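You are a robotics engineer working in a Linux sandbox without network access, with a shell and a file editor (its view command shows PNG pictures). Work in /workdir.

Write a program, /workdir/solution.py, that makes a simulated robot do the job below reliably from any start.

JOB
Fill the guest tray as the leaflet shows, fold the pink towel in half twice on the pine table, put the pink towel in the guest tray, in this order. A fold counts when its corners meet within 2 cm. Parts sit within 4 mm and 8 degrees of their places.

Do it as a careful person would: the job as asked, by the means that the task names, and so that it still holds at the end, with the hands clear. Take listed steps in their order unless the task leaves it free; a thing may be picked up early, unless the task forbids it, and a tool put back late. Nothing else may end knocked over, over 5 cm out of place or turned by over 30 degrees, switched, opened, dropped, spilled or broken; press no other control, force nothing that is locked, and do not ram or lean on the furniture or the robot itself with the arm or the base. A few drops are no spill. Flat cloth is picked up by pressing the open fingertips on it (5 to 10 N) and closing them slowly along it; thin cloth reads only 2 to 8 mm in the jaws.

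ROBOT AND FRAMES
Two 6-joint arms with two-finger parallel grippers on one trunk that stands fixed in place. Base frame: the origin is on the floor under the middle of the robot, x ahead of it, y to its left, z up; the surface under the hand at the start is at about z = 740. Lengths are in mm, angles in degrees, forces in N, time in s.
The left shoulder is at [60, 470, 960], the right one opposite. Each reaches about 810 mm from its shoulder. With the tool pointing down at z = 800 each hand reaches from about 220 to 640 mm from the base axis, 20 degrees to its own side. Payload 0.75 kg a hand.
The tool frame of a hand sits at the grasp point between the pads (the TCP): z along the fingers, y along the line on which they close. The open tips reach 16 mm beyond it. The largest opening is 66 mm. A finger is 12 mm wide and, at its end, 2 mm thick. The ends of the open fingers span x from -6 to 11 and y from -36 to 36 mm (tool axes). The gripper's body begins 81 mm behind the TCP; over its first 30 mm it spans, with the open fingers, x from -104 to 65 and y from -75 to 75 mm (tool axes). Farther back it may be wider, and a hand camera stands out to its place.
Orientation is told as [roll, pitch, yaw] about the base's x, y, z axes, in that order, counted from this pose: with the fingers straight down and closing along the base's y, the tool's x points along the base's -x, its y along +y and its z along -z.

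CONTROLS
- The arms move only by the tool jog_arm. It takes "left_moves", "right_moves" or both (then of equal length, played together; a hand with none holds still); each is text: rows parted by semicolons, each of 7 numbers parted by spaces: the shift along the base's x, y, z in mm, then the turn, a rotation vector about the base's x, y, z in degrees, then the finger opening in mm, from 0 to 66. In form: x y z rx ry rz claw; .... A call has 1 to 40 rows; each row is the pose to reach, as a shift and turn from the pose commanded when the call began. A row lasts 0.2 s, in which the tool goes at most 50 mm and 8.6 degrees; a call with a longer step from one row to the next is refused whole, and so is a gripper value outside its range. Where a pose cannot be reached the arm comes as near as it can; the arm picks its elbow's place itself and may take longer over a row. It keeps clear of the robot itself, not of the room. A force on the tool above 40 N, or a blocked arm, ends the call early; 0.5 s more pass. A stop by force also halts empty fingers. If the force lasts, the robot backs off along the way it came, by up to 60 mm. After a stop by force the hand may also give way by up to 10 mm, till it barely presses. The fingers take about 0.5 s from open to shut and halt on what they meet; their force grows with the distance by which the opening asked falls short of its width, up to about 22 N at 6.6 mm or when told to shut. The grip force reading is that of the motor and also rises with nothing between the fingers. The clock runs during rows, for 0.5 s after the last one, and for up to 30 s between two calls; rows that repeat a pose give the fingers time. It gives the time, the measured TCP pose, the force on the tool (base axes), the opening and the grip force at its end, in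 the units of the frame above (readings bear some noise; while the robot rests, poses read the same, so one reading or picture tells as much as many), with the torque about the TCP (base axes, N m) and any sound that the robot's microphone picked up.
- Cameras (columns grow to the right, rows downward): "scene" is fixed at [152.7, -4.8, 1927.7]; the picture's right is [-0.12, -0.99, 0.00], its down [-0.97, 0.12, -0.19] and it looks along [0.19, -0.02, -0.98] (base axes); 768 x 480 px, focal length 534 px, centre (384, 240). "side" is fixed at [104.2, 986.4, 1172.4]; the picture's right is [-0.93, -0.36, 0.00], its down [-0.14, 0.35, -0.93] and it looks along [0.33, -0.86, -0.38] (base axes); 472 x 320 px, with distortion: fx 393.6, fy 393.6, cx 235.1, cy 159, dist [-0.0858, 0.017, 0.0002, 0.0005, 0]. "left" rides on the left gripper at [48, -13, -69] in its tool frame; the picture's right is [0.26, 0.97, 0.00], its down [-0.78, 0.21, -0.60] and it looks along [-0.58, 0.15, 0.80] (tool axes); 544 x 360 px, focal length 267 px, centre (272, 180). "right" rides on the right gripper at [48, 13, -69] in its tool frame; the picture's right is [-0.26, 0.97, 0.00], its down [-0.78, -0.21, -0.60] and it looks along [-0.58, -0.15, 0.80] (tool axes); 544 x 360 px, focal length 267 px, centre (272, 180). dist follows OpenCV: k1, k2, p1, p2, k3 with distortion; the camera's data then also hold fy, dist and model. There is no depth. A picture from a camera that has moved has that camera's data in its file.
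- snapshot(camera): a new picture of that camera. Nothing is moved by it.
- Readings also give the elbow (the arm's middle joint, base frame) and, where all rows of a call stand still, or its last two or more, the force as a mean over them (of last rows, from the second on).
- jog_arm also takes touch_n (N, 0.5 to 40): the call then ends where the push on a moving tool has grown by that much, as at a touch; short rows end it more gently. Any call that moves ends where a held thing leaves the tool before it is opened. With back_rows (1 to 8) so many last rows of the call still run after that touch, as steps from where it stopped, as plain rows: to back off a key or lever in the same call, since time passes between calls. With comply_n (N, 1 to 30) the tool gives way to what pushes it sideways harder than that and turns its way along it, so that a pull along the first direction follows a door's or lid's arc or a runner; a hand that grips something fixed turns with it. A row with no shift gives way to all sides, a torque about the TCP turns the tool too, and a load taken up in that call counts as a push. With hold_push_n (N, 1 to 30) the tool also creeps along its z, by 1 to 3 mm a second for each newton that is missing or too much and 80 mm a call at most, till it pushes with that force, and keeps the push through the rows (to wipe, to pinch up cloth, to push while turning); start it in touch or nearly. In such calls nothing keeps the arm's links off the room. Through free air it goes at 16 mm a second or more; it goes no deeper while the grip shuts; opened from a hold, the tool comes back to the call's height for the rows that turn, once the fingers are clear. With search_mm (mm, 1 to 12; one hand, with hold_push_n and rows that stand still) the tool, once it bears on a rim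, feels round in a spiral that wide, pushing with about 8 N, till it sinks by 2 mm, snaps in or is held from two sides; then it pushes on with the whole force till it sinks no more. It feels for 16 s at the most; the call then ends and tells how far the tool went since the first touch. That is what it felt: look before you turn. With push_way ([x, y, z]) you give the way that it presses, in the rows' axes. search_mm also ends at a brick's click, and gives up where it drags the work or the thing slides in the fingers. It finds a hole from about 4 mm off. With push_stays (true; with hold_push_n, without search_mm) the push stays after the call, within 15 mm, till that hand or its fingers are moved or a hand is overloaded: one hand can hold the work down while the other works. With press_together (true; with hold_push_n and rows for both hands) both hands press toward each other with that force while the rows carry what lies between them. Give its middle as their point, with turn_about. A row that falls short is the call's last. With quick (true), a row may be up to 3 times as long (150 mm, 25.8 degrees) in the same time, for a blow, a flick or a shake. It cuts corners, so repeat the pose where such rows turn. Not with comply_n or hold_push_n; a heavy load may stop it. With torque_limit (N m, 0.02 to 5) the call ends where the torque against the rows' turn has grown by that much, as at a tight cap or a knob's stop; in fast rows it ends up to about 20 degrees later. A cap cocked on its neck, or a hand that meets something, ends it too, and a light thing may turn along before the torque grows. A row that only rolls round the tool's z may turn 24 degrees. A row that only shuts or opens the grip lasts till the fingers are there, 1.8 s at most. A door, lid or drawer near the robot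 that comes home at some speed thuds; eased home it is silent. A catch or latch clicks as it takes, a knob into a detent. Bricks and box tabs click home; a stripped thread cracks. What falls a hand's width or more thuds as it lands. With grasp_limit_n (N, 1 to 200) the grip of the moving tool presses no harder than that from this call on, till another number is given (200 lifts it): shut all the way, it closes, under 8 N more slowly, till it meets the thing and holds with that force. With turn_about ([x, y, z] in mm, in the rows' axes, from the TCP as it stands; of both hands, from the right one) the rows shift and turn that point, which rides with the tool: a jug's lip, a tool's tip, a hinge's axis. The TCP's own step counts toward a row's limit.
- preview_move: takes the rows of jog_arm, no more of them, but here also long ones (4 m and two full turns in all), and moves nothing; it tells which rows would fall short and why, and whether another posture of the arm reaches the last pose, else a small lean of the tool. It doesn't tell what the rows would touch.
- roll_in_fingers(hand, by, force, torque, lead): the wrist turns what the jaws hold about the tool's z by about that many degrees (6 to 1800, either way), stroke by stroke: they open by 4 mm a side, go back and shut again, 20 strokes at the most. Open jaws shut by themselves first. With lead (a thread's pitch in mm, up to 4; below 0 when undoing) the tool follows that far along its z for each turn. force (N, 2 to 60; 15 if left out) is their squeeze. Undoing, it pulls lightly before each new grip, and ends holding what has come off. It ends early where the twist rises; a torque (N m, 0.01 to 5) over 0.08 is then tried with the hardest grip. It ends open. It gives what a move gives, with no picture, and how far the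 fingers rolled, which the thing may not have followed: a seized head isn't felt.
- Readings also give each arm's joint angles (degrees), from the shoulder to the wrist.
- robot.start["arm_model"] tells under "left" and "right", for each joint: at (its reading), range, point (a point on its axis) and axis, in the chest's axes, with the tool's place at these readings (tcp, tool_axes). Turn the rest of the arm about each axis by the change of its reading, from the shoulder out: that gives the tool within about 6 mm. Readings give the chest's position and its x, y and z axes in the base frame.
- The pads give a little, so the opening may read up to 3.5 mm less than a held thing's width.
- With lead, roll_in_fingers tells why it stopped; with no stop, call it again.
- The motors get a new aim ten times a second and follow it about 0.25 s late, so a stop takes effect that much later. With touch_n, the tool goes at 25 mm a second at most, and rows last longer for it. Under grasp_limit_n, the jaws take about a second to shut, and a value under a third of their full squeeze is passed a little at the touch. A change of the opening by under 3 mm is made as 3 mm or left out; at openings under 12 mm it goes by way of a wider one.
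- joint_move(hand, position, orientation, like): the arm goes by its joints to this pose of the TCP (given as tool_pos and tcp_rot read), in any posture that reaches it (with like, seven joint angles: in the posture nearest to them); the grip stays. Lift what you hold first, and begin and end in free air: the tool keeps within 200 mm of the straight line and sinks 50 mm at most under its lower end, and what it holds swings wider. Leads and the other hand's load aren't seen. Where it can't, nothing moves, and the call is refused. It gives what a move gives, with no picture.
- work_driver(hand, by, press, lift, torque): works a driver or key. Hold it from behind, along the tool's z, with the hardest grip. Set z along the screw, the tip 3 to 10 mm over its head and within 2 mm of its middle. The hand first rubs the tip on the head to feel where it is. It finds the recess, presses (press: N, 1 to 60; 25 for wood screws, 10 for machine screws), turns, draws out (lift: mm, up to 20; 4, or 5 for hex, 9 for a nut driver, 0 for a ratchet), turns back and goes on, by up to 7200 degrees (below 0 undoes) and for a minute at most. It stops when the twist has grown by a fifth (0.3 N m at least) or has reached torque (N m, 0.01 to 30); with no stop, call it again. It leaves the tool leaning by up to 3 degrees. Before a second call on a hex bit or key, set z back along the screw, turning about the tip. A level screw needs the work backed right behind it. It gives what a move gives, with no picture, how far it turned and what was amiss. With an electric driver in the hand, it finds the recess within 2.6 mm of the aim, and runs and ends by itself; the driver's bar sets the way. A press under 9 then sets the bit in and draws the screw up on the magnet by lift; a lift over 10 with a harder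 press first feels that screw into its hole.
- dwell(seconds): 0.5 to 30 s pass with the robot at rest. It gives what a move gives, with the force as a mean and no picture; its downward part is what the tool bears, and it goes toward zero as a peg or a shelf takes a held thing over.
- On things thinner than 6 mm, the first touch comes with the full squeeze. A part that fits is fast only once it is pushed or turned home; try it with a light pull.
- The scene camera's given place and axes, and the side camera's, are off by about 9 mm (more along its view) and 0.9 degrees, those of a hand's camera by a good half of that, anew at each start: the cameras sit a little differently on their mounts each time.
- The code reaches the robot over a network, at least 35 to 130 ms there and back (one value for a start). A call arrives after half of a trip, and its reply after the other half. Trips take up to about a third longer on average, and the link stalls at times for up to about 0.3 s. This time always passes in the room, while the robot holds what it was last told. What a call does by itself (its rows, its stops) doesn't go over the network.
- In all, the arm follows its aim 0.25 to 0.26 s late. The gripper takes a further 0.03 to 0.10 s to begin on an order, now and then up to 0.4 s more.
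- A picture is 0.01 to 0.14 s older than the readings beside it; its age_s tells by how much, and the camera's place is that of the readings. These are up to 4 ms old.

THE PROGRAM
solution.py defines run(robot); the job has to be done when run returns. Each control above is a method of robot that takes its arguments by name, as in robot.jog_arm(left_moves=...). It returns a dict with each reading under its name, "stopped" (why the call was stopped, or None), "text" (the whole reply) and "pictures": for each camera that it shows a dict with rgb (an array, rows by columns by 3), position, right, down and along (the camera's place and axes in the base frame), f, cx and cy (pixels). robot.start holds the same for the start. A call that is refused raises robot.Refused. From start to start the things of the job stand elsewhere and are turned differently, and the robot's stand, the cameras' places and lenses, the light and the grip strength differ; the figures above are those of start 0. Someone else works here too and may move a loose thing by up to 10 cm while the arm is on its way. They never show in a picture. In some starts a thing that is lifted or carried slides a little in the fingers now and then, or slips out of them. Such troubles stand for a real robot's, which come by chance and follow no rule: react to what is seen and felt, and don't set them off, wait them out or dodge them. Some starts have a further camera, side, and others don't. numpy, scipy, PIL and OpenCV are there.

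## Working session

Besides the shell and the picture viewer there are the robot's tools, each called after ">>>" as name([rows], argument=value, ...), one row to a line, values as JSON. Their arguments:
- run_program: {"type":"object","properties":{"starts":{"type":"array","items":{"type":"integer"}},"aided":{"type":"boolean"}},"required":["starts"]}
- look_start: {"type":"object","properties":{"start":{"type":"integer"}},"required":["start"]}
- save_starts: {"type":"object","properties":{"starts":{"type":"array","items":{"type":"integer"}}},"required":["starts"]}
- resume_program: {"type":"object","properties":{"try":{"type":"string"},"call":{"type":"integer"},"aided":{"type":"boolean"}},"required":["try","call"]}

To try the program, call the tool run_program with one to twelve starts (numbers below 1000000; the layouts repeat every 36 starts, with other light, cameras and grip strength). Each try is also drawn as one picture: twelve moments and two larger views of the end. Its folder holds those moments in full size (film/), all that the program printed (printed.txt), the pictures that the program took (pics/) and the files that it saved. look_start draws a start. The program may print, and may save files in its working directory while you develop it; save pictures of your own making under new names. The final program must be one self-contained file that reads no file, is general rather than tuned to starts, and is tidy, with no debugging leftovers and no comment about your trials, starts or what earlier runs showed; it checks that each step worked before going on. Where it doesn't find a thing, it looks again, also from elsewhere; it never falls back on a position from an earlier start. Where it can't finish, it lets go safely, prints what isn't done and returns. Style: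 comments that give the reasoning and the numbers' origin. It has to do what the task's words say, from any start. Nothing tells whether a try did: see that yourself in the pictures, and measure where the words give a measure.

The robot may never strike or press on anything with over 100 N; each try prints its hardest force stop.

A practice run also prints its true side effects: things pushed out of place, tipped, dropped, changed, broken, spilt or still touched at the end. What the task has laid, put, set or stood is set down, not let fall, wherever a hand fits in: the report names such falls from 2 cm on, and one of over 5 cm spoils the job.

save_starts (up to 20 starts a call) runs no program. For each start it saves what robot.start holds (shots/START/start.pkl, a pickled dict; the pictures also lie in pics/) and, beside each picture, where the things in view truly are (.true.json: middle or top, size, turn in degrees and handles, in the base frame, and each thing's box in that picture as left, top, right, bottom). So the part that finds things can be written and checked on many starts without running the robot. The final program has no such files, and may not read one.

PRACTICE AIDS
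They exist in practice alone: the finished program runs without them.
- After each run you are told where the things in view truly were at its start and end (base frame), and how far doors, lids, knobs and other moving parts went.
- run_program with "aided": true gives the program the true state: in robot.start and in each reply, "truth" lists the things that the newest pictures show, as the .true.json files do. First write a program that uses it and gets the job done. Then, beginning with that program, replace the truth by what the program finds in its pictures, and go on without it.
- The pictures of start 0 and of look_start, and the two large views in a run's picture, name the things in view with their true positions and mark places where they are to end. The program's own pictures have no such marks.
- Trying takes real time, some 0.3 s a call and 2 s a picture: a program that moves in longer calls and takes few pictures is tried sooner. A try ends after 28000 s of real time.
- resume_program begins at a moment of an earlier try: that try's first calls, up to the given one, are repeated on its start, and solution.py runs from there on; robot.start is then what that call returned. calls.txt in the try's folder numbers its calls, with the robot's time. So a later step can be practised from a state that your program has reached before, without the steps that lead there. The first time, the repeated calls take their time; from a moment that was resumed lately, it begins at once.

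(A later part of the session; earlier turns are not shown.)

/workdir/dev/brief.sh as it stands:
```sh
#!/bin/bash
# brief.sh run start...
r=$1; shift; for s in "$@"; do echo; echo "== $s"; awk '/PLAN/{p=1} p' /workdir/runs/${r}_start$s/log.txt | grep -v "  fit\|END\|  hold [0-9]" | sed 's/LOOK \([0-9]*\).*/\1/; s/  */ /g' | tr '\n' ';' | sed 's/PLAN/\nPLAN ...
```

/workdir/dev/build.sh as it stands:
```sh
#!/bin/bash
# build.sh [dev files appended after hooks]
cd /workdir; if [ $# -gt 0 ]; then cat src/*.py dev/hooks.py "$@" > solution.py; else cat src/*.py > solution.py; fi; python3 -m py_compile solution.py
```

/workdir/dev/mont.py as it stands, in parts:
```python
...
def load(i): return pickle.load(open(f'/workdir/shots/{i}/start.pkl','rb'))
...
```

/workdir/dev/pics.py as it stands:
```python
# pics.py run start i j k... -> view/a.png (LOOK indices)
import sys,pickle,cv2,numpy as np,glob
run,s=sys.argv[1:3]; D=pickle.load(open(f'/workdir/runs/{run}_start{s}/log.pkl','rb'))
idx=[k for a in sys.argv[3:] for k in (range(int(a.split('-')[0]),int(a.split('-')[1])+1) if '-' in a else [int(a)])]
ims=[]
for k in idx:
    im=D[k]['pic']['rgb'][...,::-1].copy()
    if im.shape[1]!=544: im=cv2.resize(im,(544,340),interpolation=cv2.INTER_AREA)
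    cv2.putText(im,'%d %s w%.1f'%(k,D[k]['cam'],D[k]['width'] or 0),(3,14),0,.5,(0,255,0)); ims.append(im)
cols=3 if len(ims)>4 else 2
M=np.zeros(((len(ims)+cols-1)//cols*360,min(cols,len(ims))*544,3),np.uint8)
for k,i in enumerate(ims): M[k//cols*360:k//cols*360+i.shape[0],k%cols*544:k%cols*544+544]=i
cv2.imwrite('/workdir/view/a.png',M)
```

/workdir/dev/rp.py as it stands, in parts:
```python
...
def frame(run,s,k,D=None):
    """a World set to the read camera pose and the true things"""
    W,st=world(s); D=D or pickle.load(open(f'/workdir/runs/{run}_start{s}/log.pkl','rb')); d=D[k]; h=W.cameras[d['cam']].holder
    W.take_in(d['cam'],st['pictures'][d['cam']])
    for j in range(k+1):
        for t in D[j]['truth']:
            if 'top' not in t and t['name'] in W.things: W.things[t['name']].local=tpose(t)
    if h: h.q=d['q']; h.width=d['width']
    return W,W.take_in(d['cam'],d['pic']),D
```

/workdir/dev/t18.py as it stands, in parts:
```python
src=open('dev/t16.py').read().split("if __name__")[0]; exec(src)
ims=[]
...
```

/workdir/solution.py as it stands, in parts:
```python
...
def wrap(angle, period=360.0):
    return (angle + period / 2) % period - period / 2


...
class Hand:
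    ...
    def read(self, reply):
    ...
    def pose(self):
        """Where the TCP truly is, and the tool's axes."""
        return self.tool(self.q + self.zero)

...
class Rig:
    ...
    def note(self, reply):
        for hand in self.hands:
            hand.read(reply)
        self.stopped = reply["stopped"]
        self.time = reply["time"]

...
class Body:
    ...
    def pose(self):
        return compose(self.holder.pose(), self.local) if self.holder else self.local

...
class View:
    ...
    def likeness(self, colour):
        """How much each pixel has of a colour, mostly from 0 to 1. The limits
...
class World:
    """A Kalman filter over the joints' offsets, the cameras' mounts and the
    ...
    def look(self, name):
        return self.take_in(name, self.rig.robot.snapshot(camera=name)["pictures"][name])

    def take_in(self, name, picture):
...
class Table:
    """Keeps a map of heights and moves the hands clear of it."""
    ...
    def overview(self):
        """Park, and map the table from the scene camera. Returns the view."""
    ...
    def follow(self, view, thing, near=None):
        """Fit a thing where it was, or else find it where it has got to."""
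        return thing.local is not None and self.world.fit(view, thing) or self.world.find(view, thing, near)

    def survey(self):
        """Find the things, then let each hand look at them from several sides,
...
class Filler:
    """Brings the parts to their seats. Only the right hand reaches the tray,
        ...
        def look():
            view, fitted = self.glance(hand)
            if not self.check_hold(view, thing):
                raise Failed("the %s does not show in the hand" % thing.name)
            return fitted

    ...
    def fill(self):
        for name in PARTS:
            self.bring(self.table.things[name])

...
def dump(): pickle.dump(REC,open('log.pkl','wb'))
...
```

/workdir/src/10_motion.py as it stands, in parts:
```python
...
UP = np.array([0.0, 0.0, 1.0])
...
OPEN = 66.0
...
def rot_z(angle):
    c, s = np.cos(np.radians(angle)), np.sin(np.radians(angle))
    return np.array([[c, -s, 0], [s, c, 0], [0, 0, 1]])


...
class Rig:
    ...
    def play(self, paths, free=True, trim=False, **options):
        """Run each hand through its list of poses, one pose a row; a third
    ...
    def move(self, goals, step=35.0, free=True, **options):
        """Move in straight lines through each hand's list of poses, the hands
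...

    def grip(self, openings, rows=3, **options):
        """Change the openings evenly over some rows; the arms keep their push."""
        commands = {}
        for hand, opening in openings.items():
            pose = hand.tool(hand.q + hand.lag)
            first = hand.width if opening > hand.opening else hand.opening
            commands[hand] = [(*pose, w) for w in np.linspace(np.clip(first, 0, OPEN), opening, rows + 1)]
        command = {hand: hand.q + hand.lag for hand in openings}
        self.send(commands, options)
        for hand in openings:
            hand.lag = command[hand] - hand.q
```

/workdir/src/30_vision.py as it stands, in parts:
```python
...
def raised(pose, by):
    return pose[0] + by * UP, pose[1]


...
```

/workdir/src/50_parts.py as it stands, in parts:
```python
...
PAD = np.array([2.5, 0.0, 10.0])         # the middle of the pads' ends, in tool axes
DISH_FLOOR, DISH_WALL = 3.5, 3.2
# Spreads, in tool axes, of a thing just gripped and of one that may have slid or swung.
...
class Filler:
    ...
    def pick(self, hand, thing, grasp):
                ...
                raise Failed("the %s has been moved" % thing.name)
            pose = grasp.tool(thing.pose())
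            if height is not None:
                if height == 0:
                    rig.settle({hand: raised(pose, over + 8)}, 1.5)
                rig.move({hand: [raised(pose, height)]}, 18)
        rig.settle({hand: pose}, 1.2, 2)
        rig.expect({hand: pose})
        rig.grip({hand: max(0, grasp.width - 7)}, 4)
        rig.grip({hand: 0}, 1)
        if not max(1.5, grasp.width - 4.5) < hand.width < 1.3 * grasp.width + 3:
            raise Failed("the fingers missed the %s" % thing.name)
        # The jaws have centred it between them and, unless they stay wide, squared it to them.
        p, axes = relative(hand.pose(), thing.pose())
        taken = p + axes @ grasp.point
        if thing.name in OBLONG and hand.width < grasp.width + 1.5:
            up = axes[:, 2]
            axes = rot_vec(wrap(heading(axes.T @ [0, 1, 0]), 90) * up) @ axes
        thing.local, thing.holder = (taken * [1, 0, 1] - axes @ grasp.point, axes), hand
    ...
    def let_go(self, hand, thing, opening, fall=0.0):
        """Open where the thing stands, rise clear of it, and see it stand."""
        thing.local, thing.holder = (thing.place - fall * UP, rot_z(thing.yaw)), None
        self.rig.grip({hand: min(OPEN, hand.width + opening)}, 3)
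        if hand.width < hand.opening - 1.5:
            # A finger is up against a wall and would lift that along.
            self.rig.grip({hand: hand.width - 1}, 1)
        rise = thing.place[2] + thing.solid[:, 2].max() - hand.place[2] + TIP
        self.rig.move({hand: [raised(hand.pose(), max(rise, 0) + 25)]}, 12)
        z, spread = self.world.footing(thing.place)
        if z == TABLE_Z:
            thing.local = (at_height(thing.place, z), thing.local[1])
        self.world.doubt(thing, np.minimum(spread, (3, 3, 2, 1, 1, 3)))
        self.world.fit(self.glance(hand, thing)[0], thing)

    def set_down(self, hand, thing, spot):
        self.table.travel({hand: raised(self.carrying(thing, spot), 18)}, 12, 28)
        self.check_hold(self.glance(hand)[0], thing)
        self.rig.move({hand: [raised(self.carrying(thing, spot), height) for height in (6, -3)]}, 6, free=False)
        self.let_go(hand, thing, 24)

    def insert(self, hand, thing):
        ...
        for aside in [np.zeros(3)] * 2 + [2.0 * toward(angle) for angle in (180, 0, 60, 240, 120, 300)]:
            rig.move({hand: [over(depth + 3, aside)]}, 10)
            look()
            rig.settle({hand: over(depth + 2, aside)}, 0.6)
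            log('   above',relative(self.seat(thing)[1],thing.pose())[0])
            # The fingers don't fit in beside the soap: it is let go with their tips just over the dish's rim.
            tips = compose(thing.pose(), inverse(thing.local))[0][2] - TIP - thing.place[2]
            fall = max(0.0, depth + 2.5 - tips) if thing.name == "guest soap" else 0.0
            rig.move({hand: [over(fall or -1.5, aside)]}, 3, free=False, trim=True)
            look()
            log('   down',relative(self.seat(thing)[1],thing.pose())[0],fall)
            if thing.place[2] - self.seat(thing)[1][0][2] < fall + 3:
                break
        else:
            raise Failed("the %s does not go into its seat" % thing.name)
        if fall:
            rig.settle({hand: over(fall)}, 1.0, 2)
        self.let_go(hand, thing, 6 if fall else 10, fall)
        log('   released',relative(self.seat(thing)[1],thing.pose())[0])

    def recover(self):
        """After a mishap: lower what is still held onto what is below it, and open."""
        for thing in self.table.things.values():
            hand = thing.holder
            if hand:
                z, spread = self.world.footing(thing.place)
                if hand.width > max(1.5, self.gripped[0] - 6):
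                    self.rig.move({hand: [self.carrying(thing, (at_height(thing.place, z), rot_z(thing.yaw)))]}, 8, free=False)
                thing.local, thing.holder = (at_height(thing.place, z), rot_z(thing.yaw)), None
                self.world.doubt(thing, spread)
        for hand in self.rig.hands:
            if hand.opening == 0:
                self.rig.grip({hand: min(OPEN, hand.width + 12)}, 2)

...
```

```bash
cd /workdir && cat > dev/hooks.py <<'E'

# ---- dev hooks
import pickle, time, traceback, os
np.set_printoptions(linewidth=200,suppress=True,precision=1)
_log=open(os.environ.get('LOGFILE','log.txt'),'w')
def log(*a): print(*a,file=_log,flush=True)
def truth(r,name='pink towel'):
    for t in r.get('truth',[]):
        if t['name']==name and 'top' not in t: return t
REC=[]; TRUTH={}; CALLS=[]
class Recorder:
    def __init__(s,robot): s.r=robot; s.start=robot.start; s.Refused=robot.Refused; CALLS.append(('start',{},robot.start))
    def __getattr__(s,n):
        def f(**k):
            r=getattr(s.r,n)(**k); CALLS.append((n,k,r))
            for t in r.get('truth') or []:
                if 'top' not in t: TRUTH[t['name']]=t
            if r.get('stopped'): log('STOP',r['stopped'])
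            return r
        return f
def _rec_look(self,name):
    r=self.rig.robot.snapshot(camera=name); h=self.cameras[name].holder
    REC.append(dict(cam=name,pic=r['pictures'][name],q=h and h.q.copy(),width=h and h.width,truth=r.get('truth'),time=getattr(self.rig,'time',0)))
    log('LOOK',len(REC)-1,name,'t=%.1f'%getattr(self.rig,'time',0),'call',len(CALLS)-1)
    return self.take_in(name,r['pictures'][name])
World.look=_rec_look
def err(t):
    T=TRUTH.get(t.name)
    if T is None or t.local is None: return ''
    p,A=t.pose(); c=p+A[:,2]*t.solid[:,2].max()/2
    return 'err %s%s tilt %.1f/%s'%(c-T['centre'],' yaw %.1f'%wrap(t.yaw-T['yaw']-90,180) if 'soap' in t.name or 'tray' in t.name else '',np.degrees(np.arccos(min(1,A[2,2]))),T.get('tilt'))
_fit=World.fit; ONFIT=[]
def _log_fit(self,view,thing,*a,**k):
    self.last=None; ok=_fit(self,view,thing,*a,**k); L=self.last
    if L: log('   fit',thing.name,ok,'%d/%d/%d chi %.1f sd %.2f'%(L['good'].sum(),L['shown'].sum(),len(L['good']),L['chi'],L['misfit'][L['good']].std() if L['good'].any() else 9),err(thing) if ok else '')
    for f in ONFIT: f(self,view,thing,ok,L)
    return ok
World.fit=_log_fit
def guarded(main):
    def run(robot):
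        try: main(Recorder(robot))
        except Failed as e: print('FAILED',e); log('FAILED',e)
        except Exception as e: log(traceback.format_exc()); print('CRASH',repr(e)[:200])
        finally:
            if 'LOGFILE' not in os.environ: pickle.dump(REC,open('log.pkl','wb')); pickle.dump(CALLS,open('calls.pkl','wb'))
    return run
E
cat > dev/exp4.py <<'E'
@guarded
def run(robot):
    T=Table(robot)
    T.survey(); Filler(T).fill(); v=T.overview()
    for t in T.things.values(): T.follow(v,t); log('END',t.name,err(t))
    print('time',T.rig.time)
E
cat > dev/replay.py <<'E'
# exec this; replay(run,start,upto=look index,own=False) re-runs the program on the recorded replies; returns its globals (G['ONFIT'] hooks via setup)
import os,pickle,glob,types,cv2,numpy as np
class Done(BaseException): pass
def replay(run,s,upto=9999,own=False,setup=None,exp=None):
    os.environ['LOGFILE']='/workdir/view/replay.txt'; d=f'/workdir/runs/{run}_start{s}'
    C=pickle.load(open(d+'/calls.pkl','rb')); G={'__name__':'sol'}
    exec(compile(open(d+'/solution.py' if own else '/workdir/solution.py').read(),'solution.py','exec'),G)
    class R:
        start=C[0][2]; Refused=type('Refused',(Exception,),{}); k=0
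        def __getattr__(s,n):
            def f(**kw):
                if n=='snapshot':
                    if len(G['REC'])>upto: raise Done
                    while s.k+1<len(C) and C[s.k+1][0]!=n: s.k+=1; G['TABLE'].rig.note(C[s.k][2])
                elif s.k+1<len(C) and C[s.k+1][0]=='snapshot': return [c for c in C[:s.k+1] if c[0]!='snapshot'][-1][2]
                s.k+=1
                if s.k>=len(C): raise Done
                if n=='snapshot' and C[s.k][1]!=kw: print('diverged at look',len(G['REC'])); raise Done
                return C[s.k][2]
            return f
    init=G['Table'].__init__
    def keep(self,robot): init(self,robot); G['TABLE']=self
    G['Table'].__init__=keep
    if setup: setup(G)
    try: G['run'](R())
    except Done: pass
    return G
def draw(view,L,im=None,k=1.5):
    if im is None: im=cv2.resize(view.rgb,None,fx=k,fy=k,interpolation=cv2.INTER_CUBIC)
    for u,g,s in zip(L['uv'],L['good'],L['shown']) if L else ():
        cv2.circle(im,tuple(np.int32((u+.5)*k*4-2)),5,(0,255,0) if g else (255,0,0) if s else (0,0,255),-1,cv2.LINE_AA,2)
    return im
def save(f,ims,cols):
    H=max(i.shape[0] for i in ims);W=max(i.shape[1] for i in ims); M=np.zeros(((len(ims)+cols-1)//cols*H,cols*W,3),np.uint8)
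    for k,i in enumerate(ims): M[k//cols*H:k//cols*H+i.shape[0],k%cols*W:k%cols*W+i.shape[1]]=i
    cv2.imwrite(f,M[...,::-1])
E
cat > dev/fits.py <<'E'
# fits.py run start look[:name] ... : draw the last fit at these looks (own solution unless NEW=1)
import sys; exec(open('/workdir/dev/replay.py').read())
run,s=sys.argv[1:3]; want=[(int(a.split(':')[0]),a.split(':')[1]) for a in sys.argv[3:]]; ims={}
def setup(G):
    def f(W,v,t,ok,L):
        for k,n in want:
            if k==len(G['REC'])-1 and t.name.endswith(n):
                m=v.likeness(t.pieces[0].colour); m=np.uint8(np.dstack([np.clip(m if m.max()>0 else m/3+1,0,1)*255]*3))
                ims[k,n]=[draw(v,L,k=1.4),draw(v,L,cv2.resize(m,None,fx=1.4,fy=1.4),k=1.4)]; print(k,n,ok,L and (L['good'].sum(),L['shown'].sum(),L['chi']))
    G['ONFIT'].append(f)
replay(run,s,max(want)[0],own='NEW' not in os.environ,setup=setup); save('/workdir/view/a.png',sum(ims.values(),[]),2)
E
dev/brief.sh 012 1; awk '/PLAN guest soap right/{p=1} /PLAN tumbler/{p=0} p' runs/012_start1/log.txt | grep -v "tumbler\|lotion\|shampoo"; grep -c . runs/012_start1/calls.txt
```

```text
== 1

PLAN soap dish left tilt 0 w 56 spot [312. 60. 740.];18;
PLAN soap dish right tilt 8 w 56 spot None;24; above [-0.9 1.1 8.7];25; down [ 0.4 0.4 -0.9] 0.0;26; released [ 0.4 0.4 -1.2];28;
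PLAN guest soap left tilt 24 w 40 spot [308. 44. 740.];35;
PLAN guest soap right tilt 8 w 40 spot None;41; above [-0.3 1.8 18.7];42; down [-0.8 1.4 5.3] 8.19604858747823;43; released [-2.6 -0.7 -3.3];45;
PLAN tumbler left tilt 24 w 56 spot [320. 88. 740.];52;
PLAN tumbler right tilt 16 w 56 spot None;53;FAILED the tumbler is not where it was;54;
PLAN tumbler right tilt 16 w 56 spot None;55;FAILED the tumbler is not where it was;56;
PLAN tumbler right tilt 16 w 56 spot None;57;FAILED the tumbler is not where it was;58;
PLAN tumbler right tilt 16 w 56 spot None;59;FAILED the tumbler is not where it was;60;
PLAN tumbler right tilt 16 w 56 spot None;61;FAILED the tumbler is not where it was;62;
PLAN tumbler right tilt 16 w 56 spot None;63;FAILED the tumbler is not where it was;64;
PLAN tumbler right tilt 16 w 56 spot None;65;FAILED the tumbler is not where it was;66;
PLAN tumbler right tilt 16 w 56 spot None;67;FAILED the tumbler is not where it was;68;
PLAN tumbler right tilt 16 w 56 spot None;69;FAILED the tumbler is not where it was;FAILED the tumbler is not in its place: the tumbler is not where it was;
PLAN guest soap right tilt 8 w 40 spot None
LOOK 36 right t=135.8
   fit guest soap True 58/70/70 chi 1.7 sd 0.30 err [ 1.4  6.2 -0. ] yaw 0.0 tilt 0.1/0
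LOOK 37 right t=137.4
   fit guest soap True 64/70/70 chi 1.4 sd 0.37 err [1.4 6.2 0. ] yaw 0.1 tilt 0.1/0
LOOK 38 right t=141.4
   fit guest soap True 64/71/76 chi 0.5 sd 0.45 err [1.4 6.2 0. ] yaw 0.1 tilt 0.2/0
LOOK 39 right t=147.0
   fit guest soap True 53/59/76 chi 1.2 sd 0.28 err [ 1.5  5.8 -0.8] yaw 0.7 tilt 0.8/0
   hold 38.8 [-0.5 -0.3  0.3] [-0.1  0.2 -0.6]
LOOK 40 right t=153.1
   fit guest tray True 163/175/380 chi 1.3 sd 0.34 err [5.3 5.  0. ] yaw 0.5 tilt 0.1/0
   fit soap dish True 26/26/70 chi 1.7 sd 0.18 err [ 6.3  3.9 -0.8] yaw 0.1 tilt 0.6/0
   fit guest soap True 48/58/76 chi 1.0 sd 0.42 err [ 6.3  3.6 -0.8] yaw 0.3 tilt 0.2/1
   hold 38.8 [-0.6 -0.3  0.5] [-0.1  0.3 -0.6]
LOOK 41 right t=154.2
   fit guest tray True 202/223/396 chi 1.0 sd 0.29 err [5.3 5.  0. ] yaw 0.5 tilt 0.1/0
   fit soap dish False 24/24/70 chi 0.8 sd 0.22 
   fit guest soap True 55/58/76 chi 0.8 sd 0.39 err [5.9 4.5 0. ] yaw 0.3 tilt 0.1/1
   hold 38.8 [-0.8 -0.3  0.6] [-0.   0.4 -0.5]
   above [-0.3  1.8 18.7]
LOOK 42 right t=158.8
   fit guest tray True 258/278/410 chi 0.8 sd 0.32 err [5.3 5.  0. ] yaw 0.5 tilt 0.1/0
   fit soap dish True 31/31/70 chi 0.9 sd 0.33 err [ 6.3  4.  -0.7] yaw 0.1 tilt 0.3/0
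   fit guest soap True 48/60/76 chi 0.6 sd 0.58 err [ 6.5  4.3 -1. ] yaw 0.2 tilt 0.0/1
   hold 38.8 [-0.8 -0.3  0.6] [ 0.   0.6 -0.5]
   down [-0.8  1.4  5.3] 8.19604858747823
LOOK 43 right t=164.8
   fit guest tray True 212/267/386 chi 0.8 sd 0.32 err [5.4 5.  0. ] yaw 0.5 tilt 0.1/0
   fit soap dish False 25/53/70 chi 2.0 sd 0.21 
   fit guest soap False 25/61/70 chi 4.9 sd 0.46 
   released [-2.6 -0.7 -3.3]
LOOK 44 scene t=167.6
   fit guest tray True 172/189/259 chi 0.1 sd 0.17 err [5.3 5.1 0. ] yaw 0.5 tilt 0.1/0
   fit soap dish True 45/45/45 chi 0.3 sd 0.20 err [ 6.3  5.1 -0.7] yaw 1.1 tilt 0.3/0
LOOK 45 scene t=167.6
   fit guest tray True 172/189/259 chi 0.1 sd 0.16 err [5.3 5.2 0.1] yaw 0.5 tilt 0.1/0
   fit soap dish True 45/45/45 chi 0.3 sd 0.19 err [ 6.3  5.1 -0.7] yaw 1.0 tilt 0.3/0
181
```

```bash
cd /workdir && python3 dev/pics.py 012 1 41 42 43 53; python3 - <<'E'
import pickle
D=pickle.load(open('/workdir/runs/012_start1/log.pkl','rb'))
for k in range(38,45): print(k,D[k]['width'],[(t['centre'],t['yaw'],t.get('tilt')) for t in D[k]['truth'] if 'soap' in t['name']])
E
awk '$2>150 && $2<168' runs/012_start1/calls.txt | tr '\n' ';'
```

```text
38 65.1 [([367.0, -480.0, 755.0], 91.0, 0), ([306.0, 33.0, 752.0], 114.0, 0)]
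39 38.8 [([367.0, -480.0, 755.0], 91.0, 0), ([305.0, 33.0, 767.0], 114.0, 0)]
40 38.8 [([367.0, -480.0, 755.0], 91.0, 0), ([365.0, -478.0, 789.0], 91.0, 1)]
41 38.8 [([367.0, -480.0, 755.0], 91.0, 0), ([366.0, -479.0, 776.0], 91.0, 1)]
42 38.8 [([367.0, -480.0, 755.0], 91.0, 0), ([366.0, -479.0, 766.0], 91.0, 1)]
43 39.9 [([367.0, -481.0, 755.0], 90.0, 0), ([362.0, -480.0, 784.0], 91.0, 1)]
44 None [([367.0, -481.0, 755.0], 90.0, 0), ([215.0, -630.0, 997.0], 70.0, 9)]
108 153.1 s jog_arm;109 153.2 s snapshot;110 154.2 s jog_arm;111 154.3 s snapshot;112 155.6 s jog_arm;113 156.5 s jog_arm;114 157.4 s jog_arm;115 158.8 s jog_arm;116 158.9 s snapshot;117 160.0 s jog_arm;118 160.8 s jog_arm;119 162.6 s jog_arm;120 163.6 s jog_arm;121 164.8 s jog_arm;122 164.9 s snapshot;123 167.6 s jog_arm;124 167.7 s snapshot;
```

View /workdir/view/a.png

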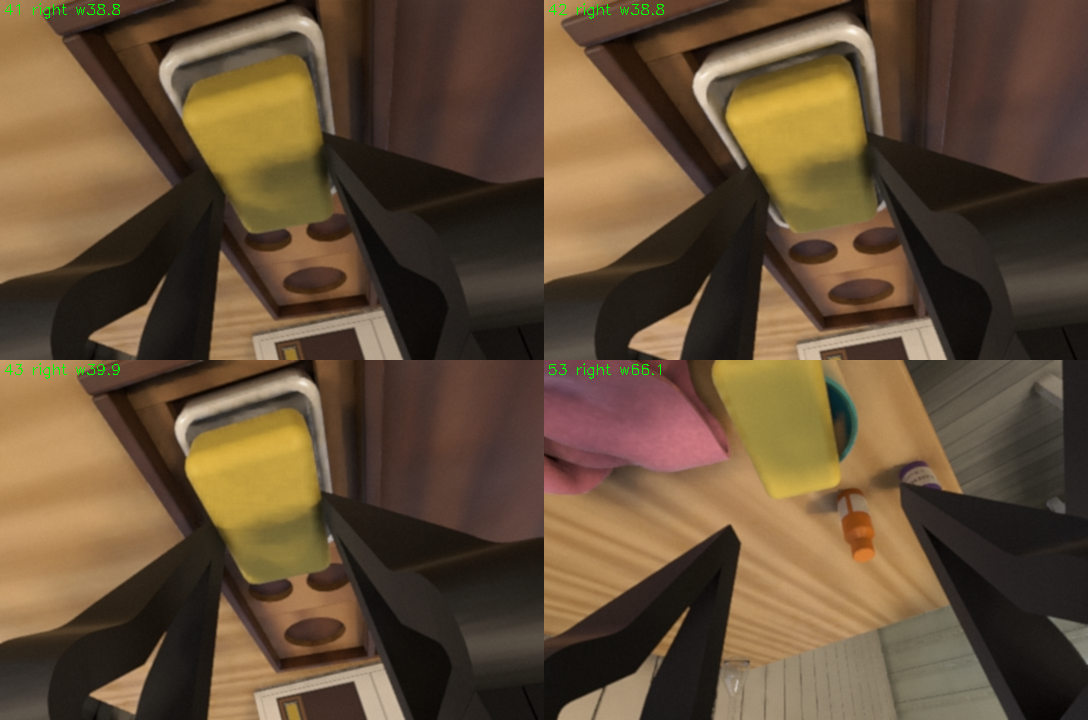

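```bash
cd /workdir && python3 - <<'E'
p='src/10_motion.py'; s=open(p).read()
s=s.replace('''            commands[hand] = [(*pose, w) for w in np.linspace(np.clip(first, 0, OPEN), opening, rows + 1)]''','''            commands[hand] = [(*pose, w) for w in np.linspace(np.clip(first, 0, OPEN), opening, rows + 1)]''')
s=s.replace('''    def grip(self, openings, rows=3, **options):
        """Change the openings evenly over some rows; the arms keep their push."""''','''    def grip(self, openings, rows=1, **options):
        """Change the openings evenly over some rows; the arms keep their push.
        The gripper leaves out steps of under 3 mm."""''')
open(p,'w').write(s)
p='src/50_parts.py'; s=open(p).read()
s=s.replace('''        rig.grip({hand: max(0, grasp.width - 7)}, 4)
        rig.grip({hand: 0}, 1)
''','''        # Gently up to the thing, then with the full force.
        rig.play({hand: [(*hand.pose(), opening) for opening in (*np.linspace(hand.opening, grasp.width - 2, 4)[1:], 0)]})
''')
s=s.replace('''        thing.local, thing.holder = (thing.place - fall * UP, rot_z(thing.yaw)), None
        self.rig.grip({hand: min(OPEN, hand.width + opening)}, 3)
        if hand.width < hand.opening - 1.5:
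            # A finger is up against a wall and would lift that along.
            self.rig.grip({hand: hand.width - 1}, 1)
''','''        thing.local, thing.holder = (thing.place - fall * UP, rot_z(thing.yaw)), None
        opening = min(OPEN, hand.width + opening)
        self.rig.grip({hand: opening})
        while fall and hand.width < opening - 2.5 and fall < 15:
            # The fingers are up against the dish's walls and would lift it along.
            log('   blocked',hand.width)
            self.rig.grip({hand: 0})
            self.rig.move({hand: [raised(hand.pose(), 3)]})
            self.rig.grip({hand: opening})
            fall += 3
''')
s=s.replace("free=False, trim=True)","free=False)").replace("self.let_go(hand, thing, 6 if fall else 10, fall)","self.let_go(hand, thing, 10, fall)").replace("min(OPEN, hand.width + 12)}, 2)","min(OPEN, hand.width + 12)})")
s=s.replace("DISH_FLOOR, DISH_WALL = 3.5, 3.2","DISH_FLOOR, DISH_WALL = 4.0, 3.2")
open(p,'w').write(s)
E
dev/build.sh dev/exp4.py
```

```text
(no output)
```

>>> run_program(starts=[0,2,3,8,19,1], aided=true)

```text
start 0: the program ran to its end; ended at 375 s after 285 calls; force stops 0; side effects: none; picture: runs/013_start0/film.png
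truly, at the start (base frame, mm): soap dish middle [553.0, 412.0, 750.0], turned -57.0 degrees; guest soap middle [324.0, 491.0, 752.0], turned -140.0 degrees; tumbler middle [402.0, 358.0, 784.0], turned -111.0 degrees; guest lotion middle [524.0, 261.0, 780.0], turned 113.0 degrees; guest shampoo middle [289.0, 252.0, 780.0], turned 27.0 degrees; pink towel middle [425.0, 7.0, 761.0], its own corners [[326.0, -53.0, 743.0], [418.0, -70.0, 750.0], [562.0, -88.0, 743.0], [343.0, -20.0, 802.0]], 28% lying open; pine table top [565.0, -50.0, 740.0], turned -90.0 degrees; guest tray top [395.0, -288.0, 745.0], turned -90.0 degrees; guest tray middle [395.0, -335.0, 752.0], turned -90.0 degrees
truly, at the end (base frame, mm): soap dish middle [319.0, -432.0, 755.0], turned 90.0 degrees; guest soap middle [321.0, -432.0, 761.0], turned 91.0 degrees; tumbler middle [484.0, -428.0, 792.0], turned 127.0 degrees; guest lotion middle [432.0, -433.0, 767.0], turned -138.0 degrees; guest shampoo middle [382.0, -460.0, 772.0], turned -38.0 degrees; pink towel middle [425.0, 7.0, 761.0], its own corners [[326.0, -53.0, 743.0], [418.0, -70.0, 750.0], [562.0, -88.0, 743.0], [343.0, -20.0, 802.0]], 28% lying open; pine table top [565.0, -50.0, 740.0], turned -90.0 degrees; guest tray top [395.0, -287.0, 745.0], turned -90.0 degrees; guest tray middle [395.0, -334.0, 752.0], turned -90.0 degrees; leaflet middle [754.0, -376.0, 873.0], turned -95.0 degrees
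FAILED the guest lotion is not in its place: the guest lotion is not where it was

start 2: the program ran to its end; ended at 530 s after 376 calls; force stops 0; side effects: none; picture: runs/013_start2/film.png
truly, at the start (base frame, mm): soap dish middle [579.0, 332.0, 750.0], turned 101.0 degrees; guest soap middle [470.0, 318.0, 752.0], turned -23.0 degrees; tumbler middle [351.0, 276.0, 784.0], turned -65.0 degrees; guest lotion middle [641.0, 166.0, 780.0], turned -140.0 degrees; guest shampoo middle [705.0, 189.0, 780.0], turned -28.0 degrees; pink towel middle [450.0, 8.0, 763.0], its own corners [[340.0, -23.0, 743.0], [440.0, -69.0, 743.0], [593.0, -93.0, 743.0], [356.0, -8.0, 791.0]], 26% lying open; pine table top [565.0, -50.0, 740.0], turned -90.0 degrees; guest tray top [395.0, -288.0, 745.0], turned -90.0 degrees; guest tray middle [395.0, -335.0, 752.0], turned -90.0 degrees
truly, at the end (base frame, mm): soap dish middle [314.0, -430.0, 755.0], turned -91.0 degrees; guest soap middle [312.0, -427.0, 761.0], turned -90.0 degrees; tumbler middle [482.0, -431.0, 789.0], turned -92.0 degrees; guest lotion middle [428.0, -411.0, 767.0], turned -71.0 degrees; guest shampoo middle [403.0, -450.0, 784.0], turned -106.0 degrees; pink towel middle [450.0, 8.0, 763.0], its own corners [[340.0, -23.0, 743.0], [440.0, -69.0, 743.0], [593.0, -93.0, 743.0], [356.0, -8.0, 791.0]], 26% lying open; pine table top [565.0, -50.0, 740.0], turned -90.0 degrees; guest tray top [392.0, -287.0, 745.0], turned -91.0 degrees; guest tray middle [391.0, -334.0, 752.0], turned -91.0 degrees; leaflet middle [712.0, -333.0, 873.0], turned -100.0 degrees
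FAILED the guest lotion is not in its place: the guest lotion is not where it was

start 3: the program ran to its end; ended at 292 s after 248 calls; force stops 0; side effects: none; picture: runs/013_start3/film.png
truly, at the start (base frame, mm): soap dish middle [626.0, 257.0, 750.0], turned 169.0 degrees; guest soap middle [342.0, 129.0, 752.0], turned 140.0 degrees; tumbler middle [400.0, 285.0, 784.0], turned -171.0 degrees; guest lotion middle [578.0, 171.0, 780.0], turned 19.0 degrees; guest shampoo middle [442.0, 390.0, 780.0], turned 36.0 degrees; pink towel middle [508.0, -75.0, 761.0], its own corners [[404.0, -126.0, 743.0], [497.0, -150.0, 748.0], [650.0, -168.0, 743.0], [432.0, -102.0, 803.0]], 28% lying open; pine table top [615.0, -150.0, 740.0], turned -90.0 degrees; guest tray top [445.0, -388.0, 745.0], turned -90.0 degrees
truly, at the end (base frame, mm): soap dish middle [367.0, -531.0, 755.0], turned 89.0 degrees; guest soap middle [363.0, -530.0, 761.0], turned 89.0 degrees; tumbler middle [400.0, 285.0, 784.0], turned -171.0 degrees; guest lotion middle [578.0, 171.0, 780.0], turned 19.0 degrees; guest shampoo middle [442.0, 390.0, 780.0], turned 36.0 degrees; pink towel middle [508.0, -75.0, 761.0], its own corners [[404.0, -126.0, 743.0], [497.0, -150.0, 748.0], [650.0, -168.0, 743.0], [432.0, -102.0, 803.0]], 28% lying open; pine table top [615.0, -150.0, 740.0], turned -90.0 degrees; guest tray top [445.0, -388.0, 745.0], turned -90.0 degrees; guest tray middle [445.0, -435.0, 752.0], turned -90.0 degrees; leaflet middle [787.0, -541.0, 873.0], turned -78.0 degrees
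FAILED the guest soap is not in its place: the fingers missed the guest soap

start 8: the program ran to its end; ended at 225 s after 177 calls; force stops 0; side effects: guest dish is still touched; picture: runs/013_start8/film.png
truly, at the start (base frame, mm): soap dish middle [556.0, 274.0, 750.0], turned -5.0 degrees; guest soap middle [486.0, 82.0, 752.0], turned -83.0 degrees; tumbler middle [408.0, 173.0, 784.0], turned 67.0 degrees; guest lotion middle [572.0, 44.0, 780.0], turned 13.0 degrees; guest shampoo middle [663.0, 209.0, 780.0], turned 106.0 degrees; pink towel middle [423.0, -109.0, 762.0], its own corners [[310.0, -150.0, 743.0], [410.0, -184.0, 743.0], [566.0, -193.0, 743.0], [328.0, -137.0, 783.0]], 29% lying open; pine table top [565.0, -150.0, 740.0], turned -90.0 degrees; guest tray top [395.0, -388.0, 745.0], turned -90.0 degrees; guest tray middle [395.0, -435.0, 752.0], turned -90.0 degrees
truly, at the end (base frame, mm): soap dish middle [315.0, -525.0, 821.0], turned -90.0 degrees; guest soap middle [314.0, -524.0, 827.0], turned 90.0 degrees; tumbler middle [408.0, 173.0, 784.0], turned 67.0 degrees; guest lotion middle [572.0, 44.0, 780.0], turned 13.0 degrees; guest shampoo middle [663.0, 209.0, 780.0], turned 106.0 degrees; pink towel middle [423.0, -109.0, 762.0], its own corners [[310.0, -150.0, 743.0], [410.0, -184.0, 743.0], [566.0, -193.0, 743.0], [328.0, -137.0, 783.0]], 29% lying open; pine table top [565.0, -150.0, 740.0], turned -90.0 degrees; guest tray top [395.0, -387.0, 745.0], turned -90.0 degrees; guest tray middle [395.0, -434.0, 752.0], turned -90.0 degrees; leaflet middle [716.0, -425.0, 873.0], turned -81.0 degrees
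FAILED the guest soap is not in its place: the guest soap is not where it was

start 19: the program ran to its end; ended at 152 s after 110 calls; force stops 0; side effects: none; picture: runs/013_start19/film.png
truly, at the start (base frame, mm): soap dish middle [745.0, 307.0, 750.0], turned 26.0 degrees; guest soap middle [507.0, 456.0, 752.0], turned -106.0 degrees; tumbler middle [296.0, 244.0, 784.0], turned 37.0 degrees; guest lotion middle [680.0, 153.0, 780.0], turned 63.0 degrees; guest shampoo middle [328.0, 381.0, 780.0], turned -128.0 degrees; pink towel middle [371.0, 58.0, 759.0], its own corners [[262.0, 54.0, 743.0], [348.0, -17.0, 743.0], [503.0, -65.0, 743.0], [282.0, 63.0, 801.0]], 27% lying open; pine table top [565.0, 0.0, 740.0], turned -90.0 degrees; guest tray top [395.0, -238.0, 745.0], turned -90.0 degrees; guest tray middle [395.0, -285.0, 752.0], turned -90.0 degrees
truly, at the end (base frame, mm): soap dish middle [745.0, 307.0, 750.0], turned 26.0 degrees; guest soap middle [507.0, 456.0, 752.0], turned -106.0 degrees; tumbler middle [296.0, 244.0, 784.0], turned 37.0 degrees; guest lotion middle [680.0, 153.0, 780.0], turned 63.0 degrees; guest shampoo middle [328.0, 381.0, 780.0], turned -128.0 degrees; pink towel middle [371.0, 58.0, 759.0], its own corners [[262.0, 54.0, 743.0], [348.0, -17.0, 743.0], [503.0, -65.0, 743.0], [282.0, 63.0, 801.0]], 27% lying open; pine table top [565.0, 0.0, 740.0], turned -90.0 degrees; guest tray top [395.0, -238.0, 745.0], turned -90.0 degrees; jar candle middle [855.0, 500.0, 785.0], turned -70.0 degrees; bud vase middle [845.0, 600.0, 815.0], turned -90.0 degrees
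FAILED the soap dish is not in its place: the soap dish is not where it was

start 1: the program ran to its end; ended at 598 s after 425 calls; force stops 0; side effects: guest soap on the floor; guest dish broken; picture: runs/013_start1/film.png
truly, at the start (base frame, mm): soap dish middle [330.0, 393.0, 750.0], turned 160.0 degrees; guest soap middle [630.0, 375.0, 752.0], turned 109.0 degrees; tumbler middle [612.0, 119.0, 784.0], turned 130.0 degrees; guest lotion middle [288.0, 227.0, 780.0], turned -5.0 degrees; guest shampoo middle [355.0, 212.0, 780.0], turned 168.0 degrees; pink towel middle [447.0, -31.0, 760.0], its own corners [[339.0, -60.0, 743.0], [439.0, -106.0, 743.0], [590.0, -128.0, 743.0], [355.0, -52.0, 793.0]], 28% lying open; pine table top [615.0, -100.0, 740.0], turned -90.0 degrees; guest tray top [445.0, -338.0, 745.0], turned -90.0 degrees; guest tray middle [445.0, -385.0, 752.0], turned -90.0 degrees
truly, at the end (base frame, mm): soap dish middle [-3993.0, 15007.0, -59997.0], turned -19.0 degrees; guest soap middle [150.0, -843.0, 12.0], turned -154.0 degrees; tumbler middle [539.0, -464.0, 792.0], turned 34.0 degrees; guest lotion middle [417.0, -465.0, 767.0], turned 74.0 degrees; guest shampoo middle [467.0, -490.0, 784.0], turned 128.0 degrees; pink towel middle [447.0, -31.0, 760.0], its own corners [[339.0, -60.0, 743.0], [439.0, -106.0, 743.0], [590.0, -128.0, 743.0], [355.0, -52.0, 793.0]], 28% lying open; pine table top [615.0, -100.0, 740.0], turned -90.0 degrees; guest tray top [452.0, -324.0, 745.0], turned -90.0 degrees; guest tray middle [452.0, -371.0, 752.0], turned -90.0 degrees; leaflet middle [740.0, -361.0, 873.0], turned -77.0 degrees
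FAILED the guest lotion is not in its place: the guest lotion is not where it was
```

```bash
cd /workdir && ls && wc -l src/*.py dev/*.py
```

```text
__pycache__
dev
pics
runs
shots
solution.py
src
start0
view
   327 src/10_motion.py
    62 src/20_shapes.py
   454 src/30_vision.py
   134 src/40_table.py
   319 src/50_parts.py
    58 dev/base.py
    16 dev/cal_dish.py
    16 dev/cal_dish2.py
    20 dev/cal_tray.py
    22 dev/cal_tray2.py
    22 dev/col.py
    19 dev/col2.py
    36 dev/exp1.py
    22 dev/exp2.py
     8 dev/exp3.py
     6 dev/exp4.py
    11 dev/fits.py
    46 dev/hooks.py
    18 dev/leaf.py
     9 dev/mont.py
     9 dev/mv.py
    19 dev/off.py
    13 dev/pics.py
    36 dev/replay.py
    13 dev/rp.py
    23 dev/t1.py
    24 dev/t10.py
    10 dev/t11.py
    19 dev/t12.py
    15 dev/t13.py
    16 dev/t14.py
    11 dev/t15.py
    20 dev/t16.py
     9 dev/t17.py
     8 dev/t18.py
    23 dev/t19.py
    34 dev/t2.py
    12 dev/t3.py
     8 dev/t4.py
    11 dev/t5.py
    11 dev/t6.py
    31 dev/t7.py
    10 dev/t8.py
    12 dev/t9.py
    11 dev/tile.py
    76 dev/vis.py
  2109 total
```

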